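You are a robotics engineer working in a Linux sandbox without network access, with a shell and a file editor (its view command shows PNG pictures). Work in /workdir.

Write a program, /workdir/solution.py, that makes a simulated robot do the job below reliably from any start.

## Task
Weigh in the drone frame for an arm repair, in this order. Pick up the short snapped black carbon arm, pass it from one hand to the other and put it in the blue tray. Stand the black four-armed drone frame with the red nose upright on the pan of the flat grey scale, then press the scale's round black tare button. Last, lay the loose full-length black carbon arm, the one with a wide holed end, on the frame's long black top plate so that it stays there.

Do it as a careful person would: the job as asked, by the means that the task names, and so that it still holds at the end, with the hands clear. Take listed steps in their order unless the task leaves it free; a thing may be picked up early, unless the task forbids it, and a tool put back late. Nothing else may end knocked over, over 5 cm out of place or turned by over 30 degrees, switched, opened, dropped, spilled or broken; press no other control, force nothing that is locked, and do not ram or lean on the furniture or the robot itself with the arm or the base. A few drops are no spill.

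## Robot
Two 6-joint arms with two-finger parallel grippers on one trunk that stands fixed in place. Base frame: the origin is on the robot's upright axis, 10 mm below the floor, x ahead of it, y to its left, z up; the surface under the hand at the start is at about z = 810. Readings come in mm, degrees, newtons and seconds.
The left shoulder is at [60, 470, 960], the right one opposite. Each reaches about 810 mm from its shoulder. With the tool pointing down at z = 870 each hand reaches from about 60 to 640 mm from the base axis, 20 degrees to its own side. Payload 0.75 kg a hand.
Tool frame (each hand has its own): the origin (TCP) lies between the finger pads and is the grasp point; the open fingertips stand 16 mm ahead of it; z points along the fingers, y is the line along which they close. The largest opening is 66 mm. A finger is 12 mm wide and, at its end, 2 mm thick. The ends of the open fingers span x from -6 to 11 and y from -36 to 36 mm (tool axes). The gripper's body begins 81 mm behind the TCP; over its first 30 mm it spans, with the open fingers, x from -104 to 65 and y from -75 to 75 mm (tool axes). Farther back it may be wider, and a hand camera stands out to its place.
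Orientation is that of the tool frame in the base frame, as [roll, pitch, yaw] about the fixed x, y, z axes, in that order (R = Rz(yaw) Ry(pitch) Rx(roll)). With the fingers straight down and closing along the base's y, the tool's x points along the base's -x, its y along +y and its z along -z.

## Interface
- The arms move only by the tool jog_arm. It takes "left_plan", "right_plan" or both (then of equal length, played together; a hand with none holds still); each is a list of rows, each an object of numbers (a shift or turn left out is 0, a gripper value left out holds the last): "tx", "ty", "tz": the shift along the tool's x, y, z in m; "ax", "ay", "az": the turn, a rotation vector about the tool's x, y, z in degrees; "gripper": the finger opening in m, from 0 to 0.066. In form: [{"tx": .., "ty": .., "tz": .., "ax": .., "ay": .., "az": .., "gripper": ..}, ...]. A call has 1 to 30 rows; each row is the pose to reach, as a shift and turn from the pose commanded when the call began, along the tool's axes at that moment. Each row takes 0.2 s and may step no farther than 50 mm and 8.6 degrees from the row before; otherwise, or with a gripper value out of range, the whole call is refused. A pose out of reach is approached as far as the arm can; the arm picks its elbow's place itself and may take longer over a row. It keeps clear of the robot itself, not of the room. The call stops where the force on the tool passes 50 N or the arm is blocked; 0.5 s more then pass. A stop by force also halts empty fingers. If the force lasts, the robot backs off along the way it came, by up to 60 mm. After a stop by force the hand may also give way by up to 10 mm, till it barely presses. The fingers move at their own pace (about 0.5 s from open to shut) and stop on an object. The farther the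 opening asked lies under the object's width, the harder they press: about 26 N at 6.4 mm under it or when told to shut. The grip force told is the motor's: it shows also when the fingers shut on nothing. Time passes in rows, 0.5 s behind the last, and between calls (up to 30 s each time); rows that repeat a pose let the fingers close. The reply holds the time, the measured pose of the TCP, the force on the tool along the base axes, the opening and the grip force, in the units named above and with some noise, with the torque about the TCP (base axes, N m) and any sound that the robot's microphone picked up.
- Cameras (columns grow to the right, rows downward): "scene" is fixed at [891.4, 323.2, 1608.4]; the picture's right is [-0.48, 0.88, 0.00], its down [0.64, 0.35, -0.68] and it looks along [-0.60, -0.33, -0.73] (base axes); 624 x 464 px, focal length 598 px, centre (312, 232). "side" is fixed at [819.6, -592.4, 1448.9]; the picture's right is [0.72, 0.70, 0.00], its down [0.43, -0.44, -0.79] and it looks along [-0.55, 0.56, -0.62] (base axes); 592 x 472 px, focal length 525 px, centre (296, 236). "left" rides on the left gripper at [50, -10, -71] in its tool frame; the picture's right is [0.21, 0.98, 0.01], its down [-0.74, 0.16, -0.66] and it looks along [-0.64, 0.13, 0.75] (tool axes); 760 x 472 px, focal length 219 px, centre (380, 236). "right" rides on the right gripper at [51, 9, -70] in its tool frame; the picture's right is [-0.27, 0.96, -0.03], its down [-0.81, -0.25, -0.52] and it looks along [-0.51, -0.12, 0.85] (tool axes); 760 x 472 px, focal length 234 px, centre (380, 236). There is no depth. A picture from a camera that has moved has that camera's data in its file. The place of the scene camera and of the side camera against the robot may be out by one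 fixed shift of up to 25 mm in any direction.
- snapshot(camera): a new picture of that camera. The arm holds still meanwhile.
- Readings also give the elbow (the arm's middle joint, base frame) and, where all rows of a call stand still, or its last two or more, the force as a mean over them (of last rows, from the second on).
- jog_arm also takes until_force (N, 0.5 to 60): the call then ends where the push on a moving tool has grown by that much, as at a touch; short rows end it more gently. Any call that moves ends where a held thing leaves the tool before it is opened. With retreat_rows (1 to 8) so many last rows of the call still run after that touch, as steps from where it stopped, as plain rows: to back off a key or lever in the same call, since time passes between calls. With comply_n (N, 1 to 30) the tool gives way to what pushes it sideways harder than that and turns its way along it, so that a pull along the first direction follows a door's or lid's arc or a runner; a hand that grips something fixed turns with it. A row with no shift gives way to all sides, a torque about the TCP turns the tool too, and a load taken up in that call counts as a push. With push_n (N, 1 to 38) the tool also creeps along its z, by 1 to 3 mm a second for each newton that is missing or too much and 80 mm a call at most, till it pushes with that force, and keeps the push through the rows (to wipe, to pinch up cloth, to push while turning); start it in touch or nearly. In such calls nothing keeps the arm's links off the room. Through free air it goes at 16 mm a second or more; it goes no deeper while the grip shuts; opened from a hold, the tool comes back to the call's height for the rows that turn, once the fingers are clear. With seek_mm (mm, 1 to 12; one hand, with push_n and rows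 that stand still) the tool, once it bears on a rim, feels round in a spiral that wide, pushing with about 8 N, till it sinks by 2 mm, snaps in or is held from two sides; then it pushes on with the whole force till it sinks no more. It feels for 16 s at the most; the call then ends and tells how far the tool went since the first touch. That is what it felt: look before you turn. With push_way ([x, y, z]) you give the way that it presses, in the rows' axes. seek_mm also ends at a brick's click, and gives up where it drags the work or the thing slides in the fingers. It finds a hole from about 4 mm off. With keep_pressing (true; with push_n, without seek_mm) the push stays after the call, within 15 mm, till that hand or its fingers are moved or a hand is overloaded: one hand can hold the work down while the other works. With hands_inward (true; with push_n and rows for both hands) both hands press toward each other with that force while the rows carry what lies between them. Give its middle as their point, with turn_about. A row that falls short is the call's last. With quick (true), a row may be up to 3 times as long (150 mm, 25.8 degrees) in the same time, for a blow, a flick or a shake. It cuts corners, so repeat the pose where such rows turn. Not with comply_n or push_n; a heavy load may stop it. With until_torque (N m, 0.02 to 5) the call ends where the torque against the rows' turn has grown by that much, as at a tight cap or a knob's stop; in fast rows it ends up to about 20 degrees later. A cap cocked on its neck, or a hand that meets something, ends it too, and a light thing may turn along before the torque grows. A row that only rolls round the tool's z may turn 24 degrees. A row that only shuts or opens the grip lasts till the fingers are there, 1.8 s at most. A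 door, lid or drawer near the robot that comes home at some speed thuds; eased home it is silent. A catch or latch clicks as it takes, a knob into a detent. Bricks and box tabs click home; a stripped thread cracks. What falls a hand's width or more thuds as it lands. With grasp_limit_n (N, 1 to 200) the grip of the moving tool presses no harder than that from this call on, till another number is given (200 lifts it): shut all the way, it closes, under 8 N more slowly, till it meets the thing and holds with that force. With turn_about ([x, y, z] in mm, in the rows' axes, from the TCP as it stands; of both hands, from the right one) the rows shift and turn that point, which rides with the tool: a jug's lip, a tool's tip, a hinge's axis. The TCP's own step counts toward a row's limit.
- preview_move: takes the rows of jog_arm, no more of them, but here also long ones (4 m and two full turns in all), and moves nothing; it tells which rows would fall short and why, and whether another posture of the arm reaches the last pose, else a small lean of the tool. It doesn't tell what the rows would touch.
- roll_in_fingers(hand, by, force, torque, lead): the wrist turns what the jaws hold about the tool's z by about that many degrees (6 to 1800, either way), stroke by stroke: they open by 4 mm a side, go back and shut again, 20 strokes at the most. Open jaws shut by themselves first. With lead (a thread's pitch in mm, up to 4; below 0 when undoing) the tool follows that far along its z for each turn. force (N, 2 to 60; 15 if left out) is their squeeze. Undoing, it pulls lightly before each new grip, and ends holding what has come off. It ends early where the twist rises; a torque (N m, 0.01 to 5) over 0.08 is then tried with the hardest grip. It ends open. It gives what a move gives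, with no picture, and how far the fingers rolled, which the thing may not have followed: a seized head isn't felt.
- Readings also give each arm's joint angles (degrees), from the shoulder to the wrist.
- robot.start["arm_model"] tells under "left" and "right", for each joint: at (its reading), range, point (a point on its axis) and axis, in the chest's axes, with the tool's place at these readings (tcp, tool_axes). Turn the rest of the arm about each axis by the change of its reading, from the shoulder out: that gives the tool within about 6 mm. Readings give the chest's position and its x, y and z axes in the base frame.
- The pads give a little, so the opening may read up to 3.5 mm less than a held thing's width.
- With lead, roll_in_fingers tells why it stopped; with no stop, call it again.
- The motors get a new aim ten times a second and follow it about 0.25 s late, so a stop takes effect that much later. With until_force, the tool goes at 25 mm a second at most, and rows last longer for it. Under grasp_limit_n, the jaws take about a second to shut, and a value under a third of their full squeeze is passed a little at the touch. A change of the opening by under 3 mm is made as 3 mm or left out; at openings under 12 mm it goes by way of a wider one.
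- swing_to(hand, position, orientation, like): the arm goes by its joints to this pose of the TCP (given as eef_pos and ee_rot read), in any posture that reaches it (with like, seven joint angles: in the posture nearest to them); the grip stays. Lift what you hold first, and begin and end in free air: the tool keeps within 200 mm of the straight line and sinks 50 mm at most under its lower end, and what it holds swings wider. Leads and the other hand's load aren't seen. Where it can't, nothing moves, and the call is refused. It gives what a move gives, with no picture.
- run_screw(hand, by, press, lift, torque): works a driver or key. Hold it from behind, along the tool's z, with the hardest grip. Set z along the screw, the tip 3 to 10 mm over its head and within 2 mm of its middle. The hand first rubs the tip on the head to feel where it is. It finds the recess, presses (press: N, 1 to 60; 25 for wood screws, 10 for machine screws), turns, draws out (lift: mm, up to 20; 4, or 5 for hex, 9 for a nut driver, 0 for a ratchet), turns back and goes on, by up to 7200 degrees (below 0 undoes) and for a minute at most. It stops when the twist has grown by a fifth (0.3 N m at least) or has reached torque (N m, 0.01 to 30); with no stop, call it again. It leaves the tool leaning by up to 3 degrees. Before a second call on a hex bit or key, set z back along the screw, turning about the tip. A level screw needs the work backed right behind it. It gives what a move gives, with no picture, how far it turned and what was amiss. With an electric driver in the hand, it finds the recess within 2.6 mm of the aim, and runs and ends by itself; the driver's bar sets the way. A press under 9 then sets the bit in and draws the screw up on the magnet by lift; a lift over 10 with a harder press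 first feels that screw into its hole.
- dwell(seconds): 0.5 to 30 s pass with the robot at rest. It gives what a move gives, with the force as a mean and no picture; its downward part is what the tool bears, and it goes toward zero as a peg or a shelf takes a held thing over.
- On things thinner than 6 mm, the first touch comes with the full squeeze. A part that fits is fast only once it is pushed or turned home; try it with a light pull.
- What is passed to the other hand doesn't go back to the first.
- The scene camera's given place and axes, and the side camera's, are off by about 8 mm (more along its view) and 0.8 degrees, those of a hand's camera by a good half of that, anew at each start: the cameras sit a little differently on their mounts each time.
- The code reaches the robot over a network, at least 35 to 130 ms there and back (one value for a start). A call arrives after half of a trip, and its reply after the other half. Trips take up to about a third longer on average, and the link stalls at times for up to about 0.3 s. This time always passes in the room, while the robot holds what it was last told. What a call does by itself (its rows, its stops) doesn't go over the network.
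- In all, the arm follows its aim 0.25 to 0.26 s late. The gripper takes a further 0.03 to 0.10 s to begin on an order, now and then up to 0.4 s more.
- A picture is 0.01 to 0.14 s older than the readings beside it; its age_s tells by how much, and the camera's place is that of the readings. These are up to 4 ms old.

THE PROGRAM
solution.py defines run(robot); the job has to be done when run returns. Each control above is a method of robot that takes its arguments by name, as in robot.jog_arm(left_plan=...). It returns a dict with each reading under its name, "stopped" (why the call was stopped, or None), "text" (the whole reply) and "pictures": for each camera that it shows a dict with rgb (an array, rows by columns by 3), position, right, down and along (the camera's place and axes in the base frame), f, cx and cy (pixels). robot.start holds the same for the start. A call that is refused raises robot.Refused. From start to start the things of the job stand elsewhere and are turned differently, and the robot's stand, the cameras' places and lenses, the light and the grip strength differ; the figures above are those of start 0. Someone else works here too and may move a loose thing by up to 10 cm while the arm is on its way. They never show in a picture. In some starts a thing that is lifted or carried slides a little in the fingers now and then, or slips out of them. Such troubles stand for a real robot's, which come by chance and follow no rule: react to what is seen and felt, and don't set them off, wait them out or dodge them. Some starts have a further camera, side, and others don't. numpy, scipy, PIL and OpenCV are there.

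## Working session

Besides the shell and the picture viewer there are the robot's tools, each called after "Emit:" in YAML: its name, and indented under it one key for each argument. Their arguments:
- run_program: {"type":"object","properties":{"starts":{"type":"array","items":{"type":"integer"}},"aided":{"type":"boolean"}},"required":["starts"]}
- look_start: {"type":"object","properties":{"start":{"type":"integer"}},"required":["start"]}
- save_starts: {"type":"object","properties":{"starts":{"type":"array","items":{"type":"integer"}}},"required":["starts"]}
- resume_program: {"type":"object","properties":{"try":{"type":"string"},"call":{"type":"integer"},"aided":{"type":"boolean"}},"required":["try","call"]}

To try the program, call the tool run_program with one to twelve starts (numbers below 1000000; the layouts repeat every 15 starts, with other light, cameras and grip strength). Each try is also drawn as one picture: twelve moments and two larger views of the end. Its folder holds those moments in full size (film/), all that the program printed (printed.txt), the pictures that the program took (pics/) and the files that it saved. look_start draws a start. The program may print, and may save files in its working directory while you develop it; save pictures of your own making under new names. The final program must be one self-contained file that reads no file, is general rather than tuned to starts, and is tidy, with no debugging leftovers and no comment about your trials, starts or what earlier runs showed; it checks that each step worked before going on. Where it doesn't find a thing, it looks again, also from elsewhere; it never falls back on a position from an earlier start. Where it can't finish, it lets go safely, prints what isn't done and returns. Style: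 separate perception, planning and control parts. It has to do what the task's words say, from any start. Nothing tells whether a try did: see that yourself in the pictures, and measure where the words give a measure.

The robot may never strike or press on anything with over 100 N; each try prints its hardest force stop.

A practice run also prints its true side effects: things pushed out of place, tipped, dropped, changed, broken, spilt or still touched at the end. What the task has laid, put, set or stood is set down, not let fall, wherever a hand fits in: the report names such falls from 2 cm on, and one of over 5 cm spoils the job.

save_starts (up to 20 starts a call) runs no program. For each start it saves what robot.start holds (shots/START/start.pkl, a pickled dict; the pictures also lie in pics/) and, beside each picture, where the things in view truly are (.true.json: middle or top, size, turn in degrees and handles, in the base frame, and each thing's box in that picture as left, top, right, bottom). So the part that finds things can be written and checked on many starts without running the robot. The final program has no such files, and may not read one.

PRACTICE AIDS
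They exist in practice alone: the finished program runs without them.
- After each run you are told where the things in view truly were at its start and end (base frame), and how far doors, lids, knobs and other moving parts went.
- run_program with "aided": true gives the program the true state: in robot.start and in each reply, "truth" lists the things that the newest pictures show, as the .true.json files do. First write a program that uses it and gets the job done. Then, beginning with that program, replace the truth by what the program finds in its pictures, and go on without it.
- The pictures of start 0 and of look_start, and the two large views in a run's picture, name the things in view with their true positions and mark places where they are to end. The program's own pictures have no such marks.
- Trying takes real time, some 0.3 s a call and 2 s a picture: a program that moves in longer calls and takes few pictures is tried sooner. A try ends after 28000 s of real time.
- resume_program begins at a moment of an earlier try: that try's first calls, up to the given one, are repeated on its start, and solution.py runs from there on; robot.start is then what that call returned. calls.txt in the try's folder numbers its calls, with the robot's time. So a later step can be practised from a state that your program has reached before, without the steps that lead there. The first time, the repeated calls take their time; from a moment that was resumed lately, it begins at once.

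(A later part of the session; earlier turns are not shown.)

View /workdir/view/a.png

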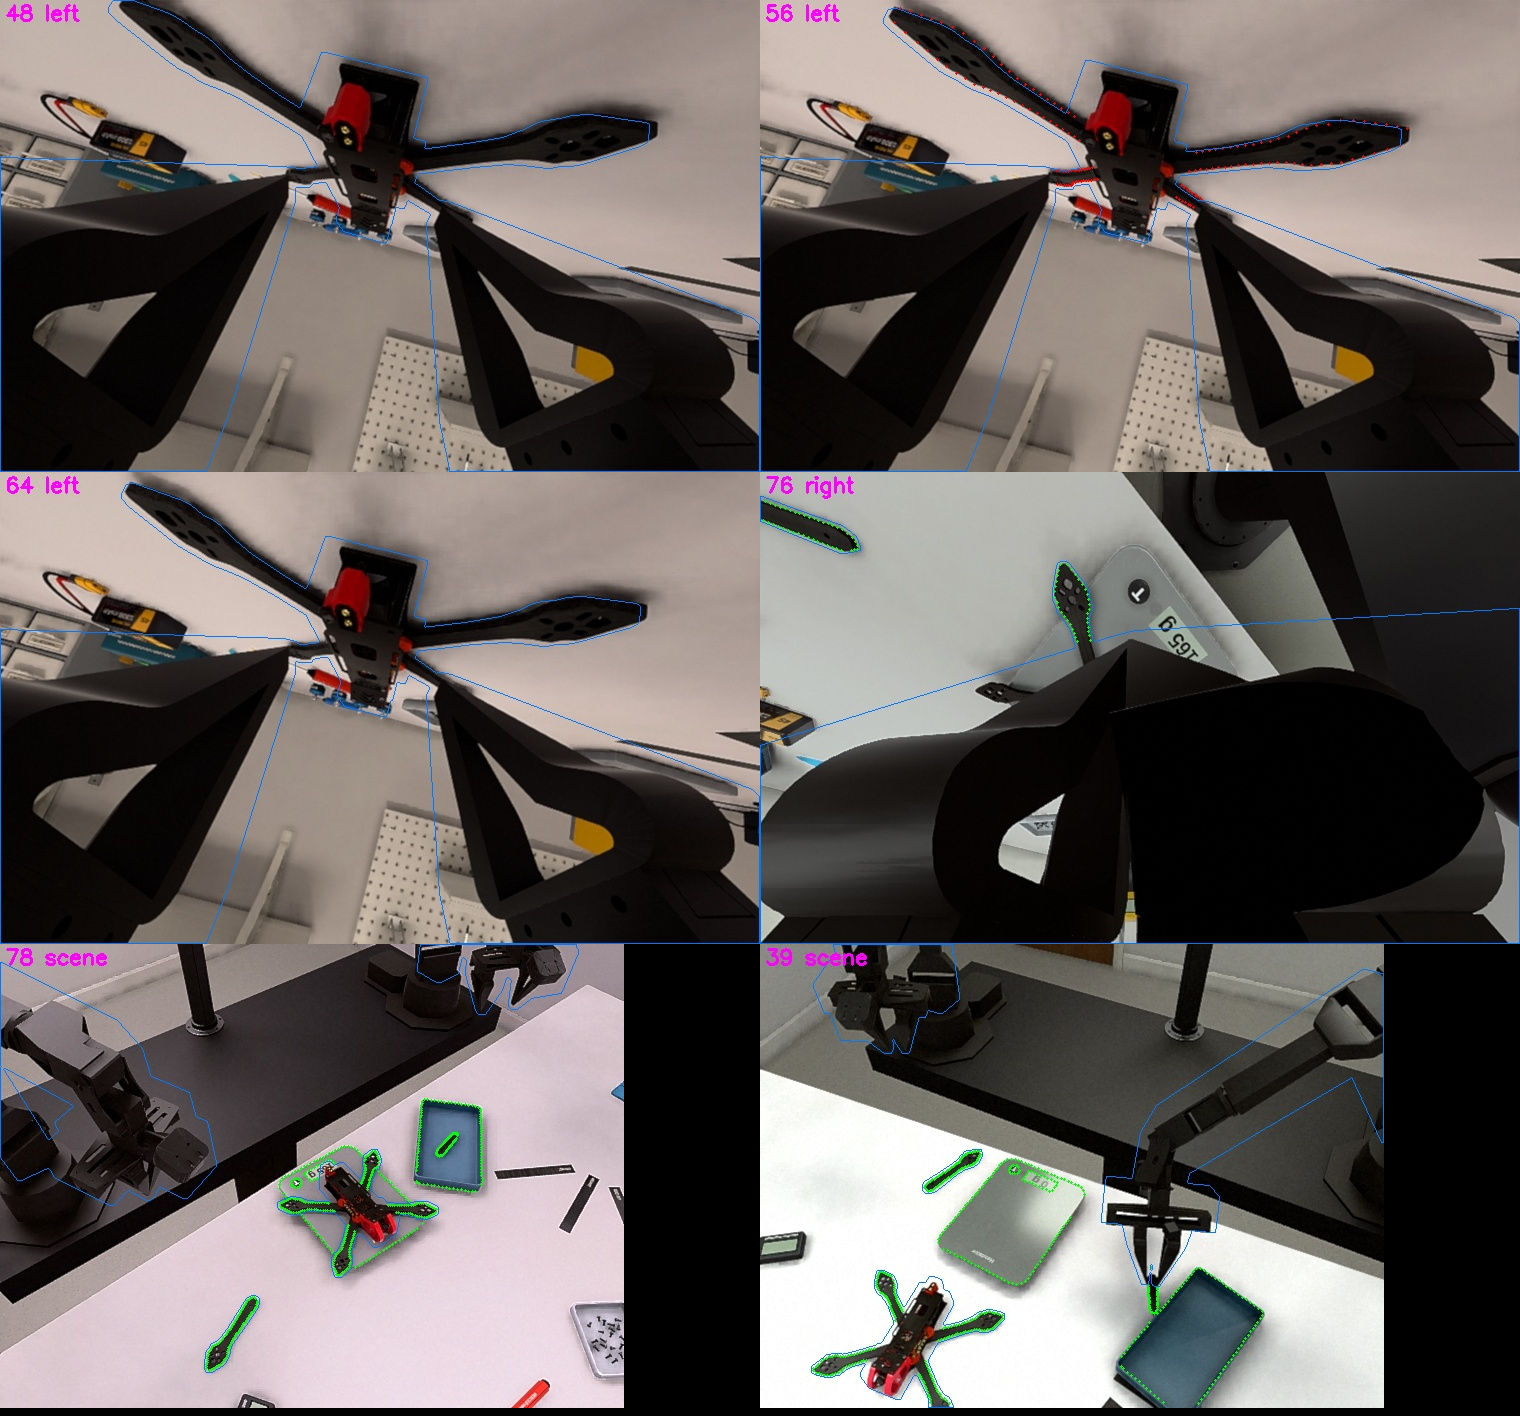

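```bash
cd /workdir/dev; wc -l parts/*; cat parts/00_head.py parts/10_geometry.py parts/20_models.py
```

```text
   26 parts/00_head.py
  117 parts/10_geometry.py
  170 parts/20_models.py
  284 parts/30_vision.py
   70 parts/40_estimator.py
  212 parts/50_world.py
  145 parts/60_eyes.py
  226 parts/70_planning.py
  197 parts/80_control.py
  260 parts/90_job.py
 1707 total
"""Weigh in a drone frame for an arm repair.

The snapped arm is passed from hand to hand into the blue tray, the frame is stood on the scale,
the scale is tared, and the spare arm is laid on the frame's top plate.

Perception fits the outlines of the things to the pictures and feeds every fit into one
least-squares estimate, which yields the places and sizes of the things, the height of the bench,
and the errors of the cameras and of the arms' readings. Planning chooses hands and poses from
that estimate. Control moves the soft arms. The job checks each step and repeats it where a thing
was moved, has slid or has slipped out.
"""

import contextlib
import itertools
from dataclasses import dataclass, field, replace
from functools import partial

import cv2
import numpy as np
from scipy import linalg, ndimage
from scipy.spatial.transform import Rotation

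HANDS = ("right", "left")
OTHER_HAND = {"right": "left", "left": "right"}


# ======================================================================
# Geometry (millimetres and degrees; poses are 4 x 4 matrices)
# ======================================================================

def rotation(vector):
    return cv2.Rodrigues(np.radians(np.asarray(vector, float)))[0]


def rotation_vector(matrix):
    return np.degrees(Rotation.from_matrix(matrix).as_rotvec())


def pose(axes=None, place=(0, 0, 0)):
    result = np.eye(4)
    if axes is not None:
        result[:3, :3] = axes
    result[:3, 3] = place
    return result


def flat_pose(x, y, z, yaw):
    return pose(rotation([0, 0, yaw]), [x, y, z])


def small_motion(values):
    """The pose of three shifts and a rotation vector."""
    return pose(rotation(values[3:6]), values[:3])


def inverse(frame):
    return pose(frame[:3, :3].T, -frame[:3, :3].T @ frame[:3, 3])


def apply(frame, points):
    return np.asarray(points, float) @ frame[:3, :3].T + frame[:3, 3]


def shifted(frame, shift):
    return pose(frame[:3, :3], frame[:3, 3] + shift)


def raised(frame, height):
    return shifted(frame, [0, 0, height])


def withdrawn(tool, distance):
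    return shifted(tool, -distance * tool[:3, 2])


def heading(vector):
    return float(np.degrees(np.arctan2(vector[1], vector[0])))


def yaw_of(frame):
    return heading(frame[:2, 0])


def wrapped(angle):
    return (angle + 180.0) % 360.0 - 180.0


def unit(vectors):
    return vectors / np.maximum(np.linalg.norm(vectors, axis=-1, keepdims=True), 1e-9)


def separation(a, b):
    """Distance and angle between two poses."""
    return (float(np.linalg.norm(a[:3, 3] - b[:3, 3])),
            float(np.linalg.norm(rotation_vector(a[:3, :3].T @ b[:3, :3]))))


def alike(a, b, distance, angle):
    return bool(np.less(separation(a, b), (distance, angle)).all())


def between(a, b, share):
    turn = rotation_vector(a[:3, :3].T @ b[:3, :3])
    return pose(a[:3, :3] @ rotation(turn * share), a[:3, 3] + share * (b[:3, 3] - a[:3, 3]))


def mirrored(half):
    """A counter-clockwise outline from its half at y >= 0, given along growing x."""
    half = np.array(half, float)
    return np.vstack([half * [1, -1], half[::-1]])


def rounded_box(length, width, radius=0.01, middle=(0, 0)):
    corners = []
    for quarter, signs in enumerate([(1, 1), (-1, 1), (-1, -1), (1, -1)]):
        angles = np.radians(90 * quarter + np.linspace(0, 90, 7 if radius > 1 else 2))
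        centre = np.array(signs) * [length / 2 - radius, width / 2 - radius]
        corners.append(centre + radius * np.column_stack([np.cos(angles), np.sin(angles)]))
    return np.vstack(corners) + middle


def at_height(outline, z):
    return np.column_stack([outline, np.broadcast_to(z, len(outline))])


def placed(outline, x, y, yaw):
    return apply(flat_pose(x, y, 0, yaw), at_height(outline, 0.0))[:, :2]


def along_outline(outline, step):
    """Evenly spaced points of a counter-clockwise outline, and their outward normals."""
    ring = np.vstack([outline, outline[:1]])
    run = np.r_[0, np.cumsum(np.linalg.norm(np.diff(ring, axis=0), axis=1))]
    count = max(8, round(run[-1] / step))

    def at(offset):
        stations = ((np.arange(count) + 0.5) * run[-1] / count + offset) % run[-1]
        return np.column_stack([np.interp(stations, run, ring[:, k]) for k in (0, 1)])

    tangents = unit(at(1.0) - at(-1.0))
    return at(0.0), np.column_stack([tangents[:, 1], -tangents[:, 0]])


# ======================================================================
# Models of the things and of the robot
# ======================================================================

@dataclass
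class Slab:
    """An upright prism. Its contrast is 1 if darker than its ground, -1 if lighter, 0 if it only hides."""
    outline: np.ndarray
    low: float
    high: float
    contrast: int = 1
    step: float = 3.0
    foot_inset: float = 0.0
    shadowed: bool = False

    def __post_init__(self):
        points, self.normals = along_outline(self.outline, self.step)
        self.top = at_height(points, self.high)
        self.foot = at_height(points - self.foot_inset * self.normals, self.low)
        self.corners = np.vstack([at_height(self.outline, self.low), at_height(self.outline, self.high)])


@dataclass
class Shape:
    """The nominal form of a thing, with its origin on the surface under its middle."""
    slabs: list
    search_heights: tuple
    search_cell: float
    sure_support: float
    search_colour: tuple = (0.33, 0.33, 0.33)
    glossy: bool = False

    def __post_init__(self):
        self.corners = np.vstack([slab.corners for slab in self.slabs])
        self.height = self.corners[:, 2].max()
        self.radius = np.linalg.norm(self.corners[:, :2], axis=1).max()


SNAPPED, SPARE, FRAME, SCALE, TRAY = "snapped arm", "spare arm", "drone frame", "scale", "tray"
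CARBON = (SNAPPED, SPARE, FRAME)

CARBON_THICKNESS = 5.0
SNAPPED_OUTLINE = mirrored([(-38.5, 3.3), (-31, 7.5), (-3.5, 6.5), (30, 5.5), (34.5, 3.5), (36, 0.5)])
ARM_OUTLINE = mirrored([(-62.5, 3.3), (-55, 7.5), (-27.5, 6.5), (-0.5, 5.6), (16.5, 6.3), (24.5, 8.5),
                        (30.5, 12), (33.5, 12.7), (37.5, 12), (41.5, 12.7), (45.5, 11.7), (61, 2.5), (62.5, 0.5)])
FRAME_ARMS = [(-35.5, 56.8, 128), (-35.5, -56.8, -128), (53.1, 56.8, 52), (53.1, -56.8, -52)]
FRAME_HUB = np.array([8.8, 0.0, 0.0])
TOP_PLATE_MIDDLE = np.array([-12.0, 0.0, 32.3])
TOP_PLATE_HALF_SIZE = np.array([53.5, 21.5])
FRAME_NOSE = Slab(rounded_box(42, 42, middle=(60, 0)), 0, 46, contrast=0)
FRAME_SOCKET = Slab(rounded_box(20, 14, middle=(-70, -4)), 20, 37, contrast=0)
PAN_MIDDLE = np.array([18.0, 0.0, 18.0])
PAN_HALF_SIZE = np.array([70.0, 73.0])
BUTTON_TOP = np.array([-86.0, -55.0, 21.0])
BUTTON_TRAVEL = 2.0
BUTTON = Slab(rounded_box(18, 18, 8.99, BUTTON_TOP[:2]), 18, 20.5, step=4)
DISPLAY_MIDDLE = np.array([-86.0, 0.0, 18.3])
DIGIT_LENGTH, UNIT_LENGTH = 10.0, 18.5
TRAY_FLOOR = np.array([0.0, 0.0, 4.0])
TRAY_HALF_FLOOR = np.array([100.0, 55.0])

SHAPES = {
    FRAME: Shape([Slab(placed(ARM_OUTLINE, *arm), 4, 9, step=4) for arm in FRAME_ARMS]
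                 + [Slab(rounded_box(126, 44, middle=(-5, 0)), 0, 33, contrast=0),
                    Slab(rounded_box(70, 60, middle=FRAME_HUB[:2]), 0, 18, contrast=0),
                    FRAME_NOSE, FRAME_SOCKET], search_heights=(4, 9), search_cell=3.0, sure_support=0.8),
    TRAY: Shape([Slab(rounded_box(210, 120, 8), 0, 22, step=7, foot_inset=3)],
                search_heights=(2, 22), search_cell=5.0, sure_support=0.8, search_colour=(1, 0, -1)),
    SCALE: Shape([Slab(rounded_box(220, 170, 20), 14.5, 17.5, step=7, shadowed=True), BUTTON,
                  Slab(rounded_box(24, 60, middle=DISPLAY_MIDDLE[:2]), 18.2, 18.3, contrast=-1, step=7)],
                 search_heights=(17, 17), search_cell=2.5, sure_support=0.7, glossy=True),
    SPARE: Shape([Slab(ARM_OUTLINE, 0, CARBON_THICKNESS)],
                 search_heights=(0, 5), search_cell=2.0, sure_support=0.84),
    SNAPPED: Shape([Slab(SNAPPED_OUTLINE, 0, CARBON_THICKNESS, step=2)],
                   search_heights=(0, 5), search_cell=2.0, sure_support=0.82),
}
# What a thing can rest on: the middle of that surface and half its size.
SURFACES = {SCALE: (np.array([0.0, 0.0, PAN_MIDDLE[2]]), np.array([110.0, 85.0])),
            TRAY: (TRAY_FLOOR, TRAY_HALF_FLOOR),
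            FRAME: (TOP_PLATE_MIDDLE, TOP_PLATE_HALF_SIZE)}

BEARER = {SNAPPED: TRAY, FRAME: SCALE, SPARE: FRAME}
BALANCE_POINT = {SNAPPED: np.array([-3.0, 0.0, 0.0]), SPARE: np.array([8.0, 0.0, 0.0])}

WIDEST_GAP = 66.0
OPEN_GAP = {SNAPPED: 34.0, SPARE: 34.0, FRAME: WIDEST_GAP, SCALE: 0.0}
GRIPPED_WIDTH = {SNAPPED: (6, 19), SPARE: (6, 19), FRAME: (25, 52)}
FINGER_END = np.array([(0, 0, 16), (8.5, 0, 16), (0, 1.8, 16), (8.5, 1.8, 16),
                       (-19.2, 1.4, -24), (19.4, 1.4, -24), (-19.2, 18.3, -24), (16.9, 18.3, -24)])
FINGER_HULL = np.array([(-3, -1.5, 17.5), (10, -1.5, 17.5), (-3, 3.5, 17.5), (10, 3.5, 17.5),
                        (-32, -1.5, -50), (31, -1.5, -50), (-32, 32, -50), (31, 32, -50),
                        (-32, -1.5, -90), (-32, 45, -90), (18, -1.5, -90), (18, 45, -90)])
FINGER_TIP = np.array([(-6, 0, 16), (8.5, 0, 16)], float)


def box_corners(xs, ys, zs):
    return np.array(list(itertools.product(xs, ys, zs)), float)


HAND_BODY = [box_corners((-40, 45), (-76, 76), (-125, -81)),
             box_corners((-106, -30), (-28, 28), (-150, -81)),
             box_corners((30, 75), (-30, 30), (-111, -58))]

HAND_CORNERS = np.vstack([box_corners([-104], (-25, 0, 25), [-100]), box_corners((-40, 20), (-75, 75), [-81]),
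                          box_corners([68], (-20, 20), [-64])])


def both_fingers(points, gap):
    return [(points + [0, gap / 2, 0]) * [1, side, 1] for side in (1, -1)]


class Kinematics:
    """An arm with waist, shoulder, elbow and a three-axis wrist, from the robot's arm model."""

    def __init__(self, model, chest):
        self.used = [k for k, axis in enumerate(model["axis"]) if np.any(axis)]
        self.limits = np.array(model["range"])[self.used]
        self.points = apply(chest, np.array(model["point"])[self.used])
        self.axes = unit(np.array(model["axis"])[self.used]) @ chest[:3, :3].T
        self.tool = chest @ pose(Rotation.from_matrix(np.transpose(model["tool_axes"])).as_matrix(), model["tcp"])
        self.tool, self.points, self.axes = self.chain(-np.array(model["at"])[self.used])
        self.shoulder, elbow, wrist = self.points[[1, 2, 4]]
        self.upper_arm, self.forearm = elbow - self.shoulder, wrist - elbow
        self.length = np.linalg.norm(self.upper_arm) + np.linalg.norm(self.forearm)
        self.wrist_in_tool = apply(inverse(self.tool), wrist)

    def chain(self, joints):
        """The tool's pose, and a point and the direction of every joint's axis."""
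        link, points, axes = np.eye(4), [], []
        for point, axis, angle in zip(self.points, self.axes, joints):
            points.append(link[:3, :3] @ point + link[:3, 3])
            axes.append(link[:3, :3] @ axis)
            turn = rotation(axis * angle)
            link = link @ pose(turn, point - turn @ point)
        return link @ self.tool, np.array(points), np.array(axes)

    def forward(self, joints):
        return self.chain(joints)[0]

    def levers(self, joints):
        """The lever, in metres, with which a weight at the tool turns each joint forward."""
        tool, points, axes = self.chain(joints)
        return -np.cross(axes, tool[:3, 3] - points)[:, 2] / 1000

    def spare_reach(self, tool):
        return self.length - np.linalg.norm(apply(tool, self.wrist_in_tool) - self.shoulder)

    def backward(self, tool, reserve=0.0):
        """Joint angles for a pose with the elbow up. Where it is too far, all reach but a reserve is used."""
        def angle_about(axis, start, end):
            return np.degrees(np.arctan2(axis @ np.cross(start, end), start @ end - (axis @ start) * (axis @ end)))

        axes = self.axes
        span = apply(tool, self.wrist_in_tool) - self.shoulder
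        upper, fore = np.linalg.norm(self.upper_arm), np.linalg.norm(self.forearm)
        reach = min(np.linalg.norm(span), self.length - reserve)
        bend = np.degrees(np.arccos(np.clip((reach ** 2 - upper ** 2 - fore ** 2) / (2 * upper * fore), -1, 1)))
        waist = angle_about(axes[0], np.cross(axes[1], [0, 0, 1]), span)
        elbow = bend - angle_about(axes[2], self.upper_arm, self.forearm)
        swivel, fold = rotation(axes[0] * waist), rotation(axes[2] * elbow)
        shoulder = angle_about(axes[1], self.upper_arm + fold @ self.forearm, swivel.T @ span)
        rest = (swivel @ rotation(axes[1] * shoulder) @ fold).T @ tool[:3, :3] @ self.tool[:3, :3].T
        pointing = rest @ axes[5]
        roll = angle_about(axes[3], np.cross(axes[4], axes[5]), pointing)
        rest = rotation(-axes[3] * roll) @ rest
        pitch = angle_about(axes[4], axes[5], rest @ axes[5])
        twist = angle_about(axes[5], axes[4], rotation(-axes[4] * pitch) @ rest @ axes[4])
        return np.array([waist, shoulder, elbow, roll, pitch, twist])
```

```bash
cd /workdir/dev; cat parts/70_planning.py parts/80_control.py
```

```text
# ======================================================================
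# Planning
# ======================================================================

UPRIGHT = np.diag([1.0, -1.0, -1.0])
CARRY_HEIGHT = {SNAPPED: 44.0, FRAME: 45.0, SPARE: 80.0}
OUT_OF_REACH = 1000.0
GIVER_LEAN, TAKER_LEAN = 30.0, 40.0


class Trouble(Exception):
    """A step did not work out as planned."""


@dataclass(order=True)
class Option:
    cost: float
    pose: np.ndarray = field(compare=False)
    hand: str = field(compare=False, default=None)


def cheapest(options, further_cost):
    """The best option with a further cost added, which is reckoned only where it can matter."""
    best = Option(np.inf, None)
    for option in sorted(options):
        if option.cost < min(best.cost, OUT_OF_REACH):
            best = min(best, replace(option, cost=option.cost + further_cost(option)))
    return best


def feasible(option, what):
    if option.cost >= OUT_OF_REACH:
        raise Trouble(f"{what} is out of reach")
    return option


def pinch(point, turn, lean=0.0, roll=0.0):
    """The tool's pose with its fingertips down on a point. A positive lean lifts the camera's side."""
    axes = rotation([0, 0, turn]) @ rotation([roll, 0, 0]) @ UPRIGHT @ rotation([0, lean, 0])
    tips = FINGER_TIP @ axes.T
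    return pose(axes, np.subtract(point, [*tips.mean(axis=0)[:2], tips[:, 2].min()]))


def end_grip(end, lean, roll=0.0, depth=0.0):
    """A grip near one end of the snapped arm, leaning away from the other, which stays free."""
    return pinch([-22.0 if end < 0 else 20.0, 0, -depth], 0 if end < 0 else 180, lean, roll)


def giving_grips():
    return [Option(0.5 * abs(roll), end_grip(end, GIVER_LEAN, roll)) for end in (-1, 1) for roll in (0, -7, 7, -14, 14)]


def middle_grips(name):
    return [Option(0.08 * abs(lean) + 0.5 * abs(roll) + 0.1 * abs(offset),
                   pinch(BALANCE_POINT[name] + [offset, 0, 0], turn, lean, roll))
            for turn in (0, 180) for lean in (0, -15, 15, -30) for roll in (0, -7, 7, -14, 14) for offset in (0, -15)]


def plate_grips():
    """Grips on the two long edges of the frame's top plate."""
    return [Option(0.002 * lean ** 2 + 0.3 * abs(skew) + 0.4 * abs(roll) - 0.05 * station,
                   pinch([station, 0, 17], turn + skew, lean, roll))
            for turn in (180, 0) for station in (-10, -26) for lean in (0, -20, -30, -38, -45)
            for skew, roll in ((0, 0), (6, 0), (-6, 0), (12, -7), (-12, 7), (12, 7), (-12, -7))]


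def on_one_end(name, tilt):
    """The pose of a thing that is tipped along its length and touches the ground with its lower end."""
    tipped = pose(rotation([0, tilt, 0]))
    return raised(tipped, -apply(tipped, SHAPES[name].corners)[:, 2].min())


class Planner:
    """Chooses hands, grips and goals by how easily the arms reach them and how clear the hands stay."""

    def __init__(self, world):
        self.world = world
        self.last_choice, self.failed_choices = [], []

    def avoid_last_choice(self):
        self.failed_choices += self.last_choice

    def strain(self, hand, tool):
        kinematics = self.world.kinematics[hand]
        _, shoulder, elbow, roll, pitch, twist = self.world.joints_for(hand, tool)
        reach = kinematics.spare_reach(shifted(tool, -self.world.estimate[hand][6:9]))
        margins = np.array([(reach - 5) / 2, elbow - 22, 2 * (kinematics.limits[1, 1] - 1.5 - shoulder), pitch - 12,
                            kinematics.limits[4, 1] - 5 - pitch, (130 - abs(roll)) / 2,
                            (kinematics.limits[5, 1] - 6 - abs(twist)) / 2])
        return OUT_OF_REACH if margins.min() < 0 else float(4 * np.exp(-margins / 8).sum())

    def crowding(self, points, ignored):
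        """How deeply these points come into the margins around things."""
        total = 0.0
        for name in self.world.places.keys() - ignored:
            local = apply(inverse(self.world.frame(name)), points)
            for slab in SHAPES[name].slabs:
                for x, y, z in local[local[:, 2] < slab.high + 6]:
                    inside = cv2.pointPolygonTest(slab.outline.astype(np.float32), (x, y), True)
                    if name == TRAY:
                        inside = 3 - abs(inside)
                    total += max(0.0, min(inside, slab.high - z) + 6)
        return total

    def cost(self, hand, tool, name, bearer=None):
        """The cost of working on a thing at a pose and of lifting from there."""
        strain = self.strain(hand, tool)
        if strain >= OUT_OF_REACH:
            return strain
        strain = max(strain, self.strain(hand, raised(tool, 40)), min(self.strain(hand, withdrawn(tool, 110)), 5))
        body = apply(tool, HAND_CORNERS)
        fingers = apply(tool, np.vstack(both_fingers(FINGER_END, OPEN_GAP[name])))
        failures = sum(hand == other and alike(tool, failed, 20, 12) for other, failed in self.failed_choices)
        return (strain + max(0.0, self.world.bench + 25 - body[:, 2].min()) ** 2 / 40 + 3 * failures
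                + self.crowding(body, {name}) + self.crowding(fingers, {name, bearer} - {TRAY}))

    def backed_off(self, hand, tool, distance):
        """A pose to come from or go back to: along the fingers if the arm can, else more inward."""
        inward = unit(self.world.kinematics[hand].shoulder - tool[:3, 3])
        ways = [-tool[:3, 2], np.array([0, 0, 1]), unit(0.5 * inward + [0, 0, 1])]
        poses = [shifted(tool, distance * way) for way in ways]
        return poses[np.argmin([self.strain(hand, away) + 3 * rank for rank, away in enumerate(poses)])]

    def _goal(self, name, hand, grip, goals):
        return cheapest(goals, lambda goal: self.cost(hand, goal.pose @ grip, name, BEARER[name]))

    def grip(self, name, hands, grips, goals=None):
        """The best hand and pose on a thing to work with, and to set it down with at one of the goals."""
        frame = self.world.frame(name)
        options = [Option(grip.cost + self.cost(hand, frame @ grip.pose, name), grip.pose, hand)
                   for hand in hands for grip in grips]
        best = cheapest(options, lambda grip: self._goal(name, grip.hand, grip.pose, goals).cost if goals else 0)
        self.last_choice = [(best.hand, frame @ feasible(best, f"the {name}").pose)]
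        return best

    def landing(self, name, goals):
        """Where to set a held thing down: level if it sits in the hand so that it can, else one end first."""
        hand, grip = self.world.holder(name), self.world.grip(name)
        tipped = [Option(goal.cost + 0.7 * abs(tilt), goal.pose @ on_one_end(name, tilt))
                  for goal in goals for tilt in range(-30, 31, 5)]
        best = feasible(self._goal(name, hand, grip, tipped), f"the {BEARER[name]}").pose
        self.last_choice = [(hand, best @ grip)]
        return best

    def taking_grip(self):
        """The other hand's grip on the free end of the snapped arm, leaning away as far as the hands need."""
        giving = self.world.grip(SNAPPED)
        end = -np.sign(giving[0, 3])
        for lean in TAKER_LEAN + np.arange(0, 16, 3):
            taking = end_grip(end, lean, depth=5.0)
            if (end * apply(taking, HAND_CORNERS)[:, 0]).min() > (end * apply(giving, HAND_CORNERS)[:, 0]).max() + 6:
                break
        return taking

    def meeting(self):
        """Where to hold the snapped arm out: in reach of both hands, and over a light, empty ground."""
        giver = self.world.holder(SNAPPED)
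        grips = {giver: self.world.grip(SNAPPED), OTHER_HAND[giver]: self.taking_grip()}
        dark = np.vstack([self.world.point(name, SHAPES[name].corners) for name in (SPARE, FRAME)]
                         + [self.world.point(SCALE, [BUTTON_TOP, DISPLAY_MIDDLE])])
        spots = []
        for x, y, yaw in itertools.product(range(360, 481, 30), range(-120, 121, 30), (70, 90, 110, 250, 270, 290)):
            frame = flat_pose(x, y, self.world.bench + CARRY_HEIGHT[SNAPPED], yaw)
            room = np.linalg.norm(apply(inverse(frame), dark)[:, :2] * [0.6, 1], axis=1).min()
            if (frame @ grips[giver])[1, 2] * self.world.kinematics[giver].shoulder[1] < 0:
                spots.append(Option(0.15 * max(0.0, 65 - room) + 0.002 * abs(x - 420), frame))
        best = cheapest(spots, lambda spot: sum(self.strain(hand, spot.pose @ grip) for hand, grip in grips.items()))
        return feasible(best, "a place for the hands to meet").pose

    def _over(self, bearer, point, turn, local=(0, 0, 0)):
        """The pose of a thing whose point `local` lies on a point of another."""
        axes = rotation([0, 0, yaw_of(self.world.frame(bearer)) + turn])
        return pose(axes, self.world.point(bearer, point) - axes @ local)

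    def tray_goals(self):
        return [Option(0.03 * abs(offset) + 3 * np.sin(np.radians(turn)) ** 2,
                       self._over(TRAY, TRAY_FLOOR + [offset, 0, 0], turn))
                for offset in (0, -30, 30) for turn in range(0, 360, 30)]

    def pan_goals(self):
        """Poses of the frame on the pan in which its arms leave the tare button and the spare arm free."""
        needed = np.array([self.world.point(SCALE, BUTTON_TOP), *self.world.point(SPARE, SHAPES[SPARE].corners)])
        outline = np.vstack([slab.top for slab in SHAPES[FRAME].slabs])
        goals = []
        for turn in range(0, 360, 15):
            frame = self._over(SCALE, PAN_MIDDLE, turn)
            rooms = np.linalg.norm((apply(frame, outline) - needed[:, None])[..., :2], axis=2).min(axis=1)
            change = abs(wrapped(yaw_of(frame) - yaw_of(self.world.frame(FRAME))))
            goals.append(Option(0.4 * max(0.0, 42 - rooms[0], 20 - rooms.min()) + 0.02 * change, frame))
        return goals

    def plate_goals(self):
        """Poses of the spare arm across the top plate, balanced on its middle and clear of nose and socket."""
        return [Option(0.04 * abs(skew), self._over(FRAME, TOP_PLATE_MIDDLE, side + skew, BALANCE_POINT[SPARE] / 2))
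                for side in (90, -90) for skew in range(-45, 46, 15)]

    def presses(self):
        """Poses on the scale for the shut fingers to press the tare button in."""
        button = apply(inverse(self.world.frame(SCALE)), self.world.point(SCALE, BUTTON_TOP))
        return [Option(0.2 * abs(lean), pinch(button, turn, lean))
                for turn in range(0, 360, 20) for lean in (0, -15, -30)]

    def display_view(self, hand):
        """A pose between the hand's present one and the display, from which its camera can read that."""
        tool = self.world.tool(hand)
        ideal = pose(tool[:3, :3], self.world.point(SCALE, DISPLAY_MIDDLE)) @ pose(place=[-20, 0, -90])
        views = [Option(4 * share, between(ideal, tool, share)) for share in np.linspace(0, 1, 5)]
        return cheapest(views, lambda view: self.strain(hand, view.pose)).pose

    def lookouts(self, name):
        """Hands and poses to search the bench from, the nearest to a thing's last place first."""
        spots = list(itertools.product((280, 420), (-80, 80, -320, 320)))
        if name in self.world.places:
            spots.sort(key=lambda spot: np.linalg.norm(self.world.frame(name)[:2, 3] - spot))
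        hands = ["left" if y > 0 else "right" for _, y in spots]
        return [(hand, self.lookout(hand, *spot)) for hand, spot in zip(hands, spots)]

    def lookout(self, hand, x, y):
        """A high pose from which a hand's camera overlooks the bench ahead of it."""
        shoulder = self.world.kinematics[hand].shoulder
        return pinch([x, y, self.world.bench + 190], heading(shoulder[:2] - [x, y]))

    def rest(self, hand):
        return self.lookout(hand, 300.0, 0.78 * self.world.kinematics[hand].shoulder[1])


# ======================================================================
# Control
# ======================================================================

ROW_SHIFT, ROW_TURN, ROWS_PER_CALL = 48.0, 8.3, 21
# Friction and weight leave each joint off its command by an angle that depends on whether it last moved
# forward or back, and on the lever that the tool has on it (degrees, and degrees per metre).
LAGS = np.array([[-0.24, -0.9, -0.3, -0.3, -0.1, -0.17], [0.22, 0.1, 0.15, 0.1, 0.35, 0.2]])
LAGS_PER_LEVER = np.array([[0, 3.3, 0, 3, 3, 0], [0, 5.3, 0, 3, 3, 0]])
FRAME_LAG_PER_LEVER = 0.7


class Arm:
    """Moves one soft arm so that its tool truly gets to the poses asked for."""

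    def __init__(self, robot, world, hand):
        self.robot, self.world, self.hand = robot, world, hand
        self.kinematics = world.kinematics[hand]
        self.commanded = world.postures[hand].told
        self.anchored = self.clicked = False
        self.lags = LAGS
        self.onward = np.ones(6, bool)

    def _anchor(self):
        """Command the present pose outright: rows only tell changes of a command that a stop leaves unknown."""
        told = self.world.postures[self.hand].told
        angles = Rotation.from_matrix(told[:3, :3]).as_euler("xyz", degrees=True)
        like = np.zeros(7)
        like[self.kinematics.used] = self.joints
        with contextlib.suppress(self.robot.Refused):
            self.world.note_readings(self.robot.swing_to(hand=self.hand, position=told[:3, 3].tolist(),
                                                         orientation=angles.tolist(), like=like.tolist()))
            self.commanded, self.lags, self.anchored = told, LAGS, True

    @property
    def tool(self):
        return self.world.tool(self.hand)

    @property
    def joints(self):
        return self.world.postures[self.hand].joints

    @property
    def gap(self):
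        return self.world.postures[self.hand].gap

    def _commands(self, path):
        """Poses to command for a path, led by one that takes up the joints' slack; and which joints move."""
        last = self.joints
        lag = last - self.kinematics.backward(self.commanded)
        per_lever = LAGS_PER_LEVER + FRAME_LAG_PER_LEVER * (self.world.held_by(self.hand) == FRAME)
        commands = []
        for tool in path:
            joints = self.world.joints_for(self.hand, tool)
            onward = joints > last
            moving = np.abs(joints - last) > np.where(onward == self.onward, 0.03, 0.15)
            self.onward = np.where(moving, onward, self.onward)
            lags = self.lags + per_lever * self.kinematics.levers(joints)
            needed = np.where(moving, np.where(onward, *lags), lag)
            if not commands and np.abs(needed - lag).max() > 0.6:
                commands.append(self.kinematics.forward(last - 0.8 * needed - 0.2 * lag))
            last, lag = np.where(moving, joints, last), needed
            commands.append(self.kinematics.forward(np.clip(last - lag, *self.kinematics.limits.T)))
        return commands, np.abs(last - self.joints) > 0.03

    def _send(self, commands, gaps=None, **options):
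        """Play commanded poses; returns whether the robot stopped short at a touch."""
        steps = [(self.commanded, None)]
        for command, gap in zip(commands, np.broadcast_to(gaps, len(commands))):
            last = steps[-1][0]
            count = int(max(np.divide(separation(last, command), (ROW_SHIFT, ROW_TURN)))) + 1
            steps += [(between(last, command, (k + 1) / count), gap) for k in range(count)]
        return any(self._call(steps[first:first + ROWS_PER_CALL], options)
                   for first in range(1, len(steps), ROWS_PER_CALL))

    def _call(self, steps, options):
        before = self.world.postures[self.hand].told
        try:
            reply = self.robot.jog_arm(**{f"{self.hand}_plan": [self._row(*step) for step in steps]}, **options)
        except self.robot.Refused as refusal:
            raise Trouble(f"a move was refused: {refusal}") from None
        self.world.note_readings(reply)
        self.clicked |= "click" in reply["text"]
        told = self.world.postures[self.hand].told
        hindrance = "a pose was out of reach" if "out of reach" in reply["text"] else reply["stopped"]
        touched = bool(hindrance) and "as was asked" in hindrance
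        if touched:
            self.commanded = raised(self.commanded, told[2, 3] - before[2, 3])
        else:
            self.commanded = told if hindrance else steps[-1][0]
        self.anchored &= not hindrance
        self._check_loads()
        if hindrance and not touched:
            raise Trouble(f"the {self.hand} arm was hindered: {hindrance}")
        return touched

    def _row(self, command, gap):
        change = inverse(self.commanded) @ command
        row = dict(zip(("tx", "ty", "tz", "ax", "ay", "az"), [*change[:3, 3] / 1000, *rotation_vector(change[:3, :3])]))
        if gap is not None:
            row["gripper"] = np.clip(gap, 0, WIDEST_GAP) / 1000
        return {key: float(value) for key, value in row.items()}

    def _check_loads(self):
        for hand, posture in self.world.postures.items():
            name = self.world.held_by(hand)
            if name and posture.gap < GRIPPED_WIDTH[name][0] / 2:
                self.world.note_release(name)
                raise Trouble(f"the {name} slipped out of the {hand} hand")

    def _follow(self, path, gap=None, tolerance=40.0):
        """Go along a path in free air, and learn from where the joints come to rest."""
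        commands, moved = self._commands(path)
        self._send([*commands, commands[-1]], gap)
        miss = self.joints - self.world.joints_for(self.hand, path[-1])
        learnt = np.where([self.onward, ~self.onward], 0.7, 0.25) * moved * np.clip(miss, -1.5, 1.5)
        self.lags = np.clip(self.lags + learnt, LAGS - 2.5, LAGS + 2.5)
        if not alike(self.tool, path[-1], tolerance, 10):
            self.anchored = False
            raise Trouble(f"the {self.hand} hand did not get where it was sent")

    @staticmethod
    def _shares(distance, angle, step):
        count = int(1.5 * max(distance / step, angle / ROW_TURN)) + 2
        return (1 - np.cos(np.linspace(0, np.pi, count + 1)[1:])) / 2

    def move(self, target, gap=None, within=None):
        """Go straight to a pose and, if a tolerance is given, correct until the tool is that near."""
        for tolerance in (40, 16, 12, 10) if within else (40,):
            start = self.tool
            if within and alike(start, target, within, 1.5):
                break
            shares = self._shares(*separation(start, target), 25)
            self._follow([between(start, target, share) for share in shares], gap, tolerance)

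    def travel(self, target, height, gap=None):
        """Go to a pose by the joints, with the tool no lower on the way than a height."""
        if self.tool[2, 3] < height - 10:
            self.move(raised(self.tool, height - self.tool[2, 3]))
        if not self.anchored and not self.world.held_by(self.hand):
            self._anchor()
        start, end = self.tool, raised(target, max(0.0, height - target[2, 3]))
        shift = self.world.estimate[self.hand][6:9]
        first, last = (self.kinematics.backward(shifted(tool, -shift)) for tool in (start, end))
        path = []
        for share in self._shares(separation(start, end)[0], np.abs(last - first).max(), 45):
            tool = shifted(self.kinematics.forward(first + share * (last - first)), shift)
            path.append(raised(tool, start[2, 3] + share * (end[2, 3] - start[2, 3]) - tool[2, 3]))
        self._follow(path, gap)
        if end[2, 3] > target[2, 3]:
            self.move(target)

    def touch_down(self, height, force=4.0):
        """Lower the tool, from just over the height at which it should bear on something, until it does."""
        self.move(raised(self.tool, min(height + 7 - self.tool[2, 3], -3)))
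        self.clicked = False
        for _ in range(4):
            before = self.tool[2, 3]
            stopped = self._send([raised(self.commanded, -step) for step in np.linspace(2, 10 + force, 5)],
                                 until_force=force)
            sunk = before - self.tool[2, 3]
            if stopped and (self.tool[2, 3] < height + 1.5 or sunk < 0.7 or self.clicked):
                return
            if not stopped and sunk < 4:
                self._send([raised(self.commanded, 10 + force - sunk)])
                return
        raise Trouble(f"the {self.hand} hand felt nothing under it")

    def ease_off(self, lift):
        """Take up the joints' slack in small steps, until the tool has just begun to rise."""
        start, height = self.commanded, self.tool[2, 3]
        rising = self._commands([raised(self.tool, 10)])[0][-1]
        for share in np.linspace(0.4, 1, 7):
            if self.tool[2, 3] < height + lift:
                self._send([between(start, rising, share)])

    def set_gap(self, gap):
        """Open or shut the fingers gently."""
        gaps = [*np.linspace(self.gap, gap, int(abs(gap - self.gap) / 7) + 2)[1:], gap, gap]
        self._send([self.commanded] * len(gaps), gaps)

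    def grasp(self, name):
        self.set_gap(0.0)
        narrowest, widest = GRIPPED_WIDTH[name]
        if not narrowest < self.gap < widest:
            gap = self.gap
            self.set_gap(OPEN_GAP[name])
            raise Trouble(f"the {self.hand} hand shut to {gap:.0f} mm and so missed the {name}")
        self.world.note_grasp(name, self.hand)

    def release(self):
        name = self.world.held_by(self.hand)
        if name:
            self.world.note_release(name)
        self.set_gap(min(self.gap + 18, WIDEST_GAP))
```

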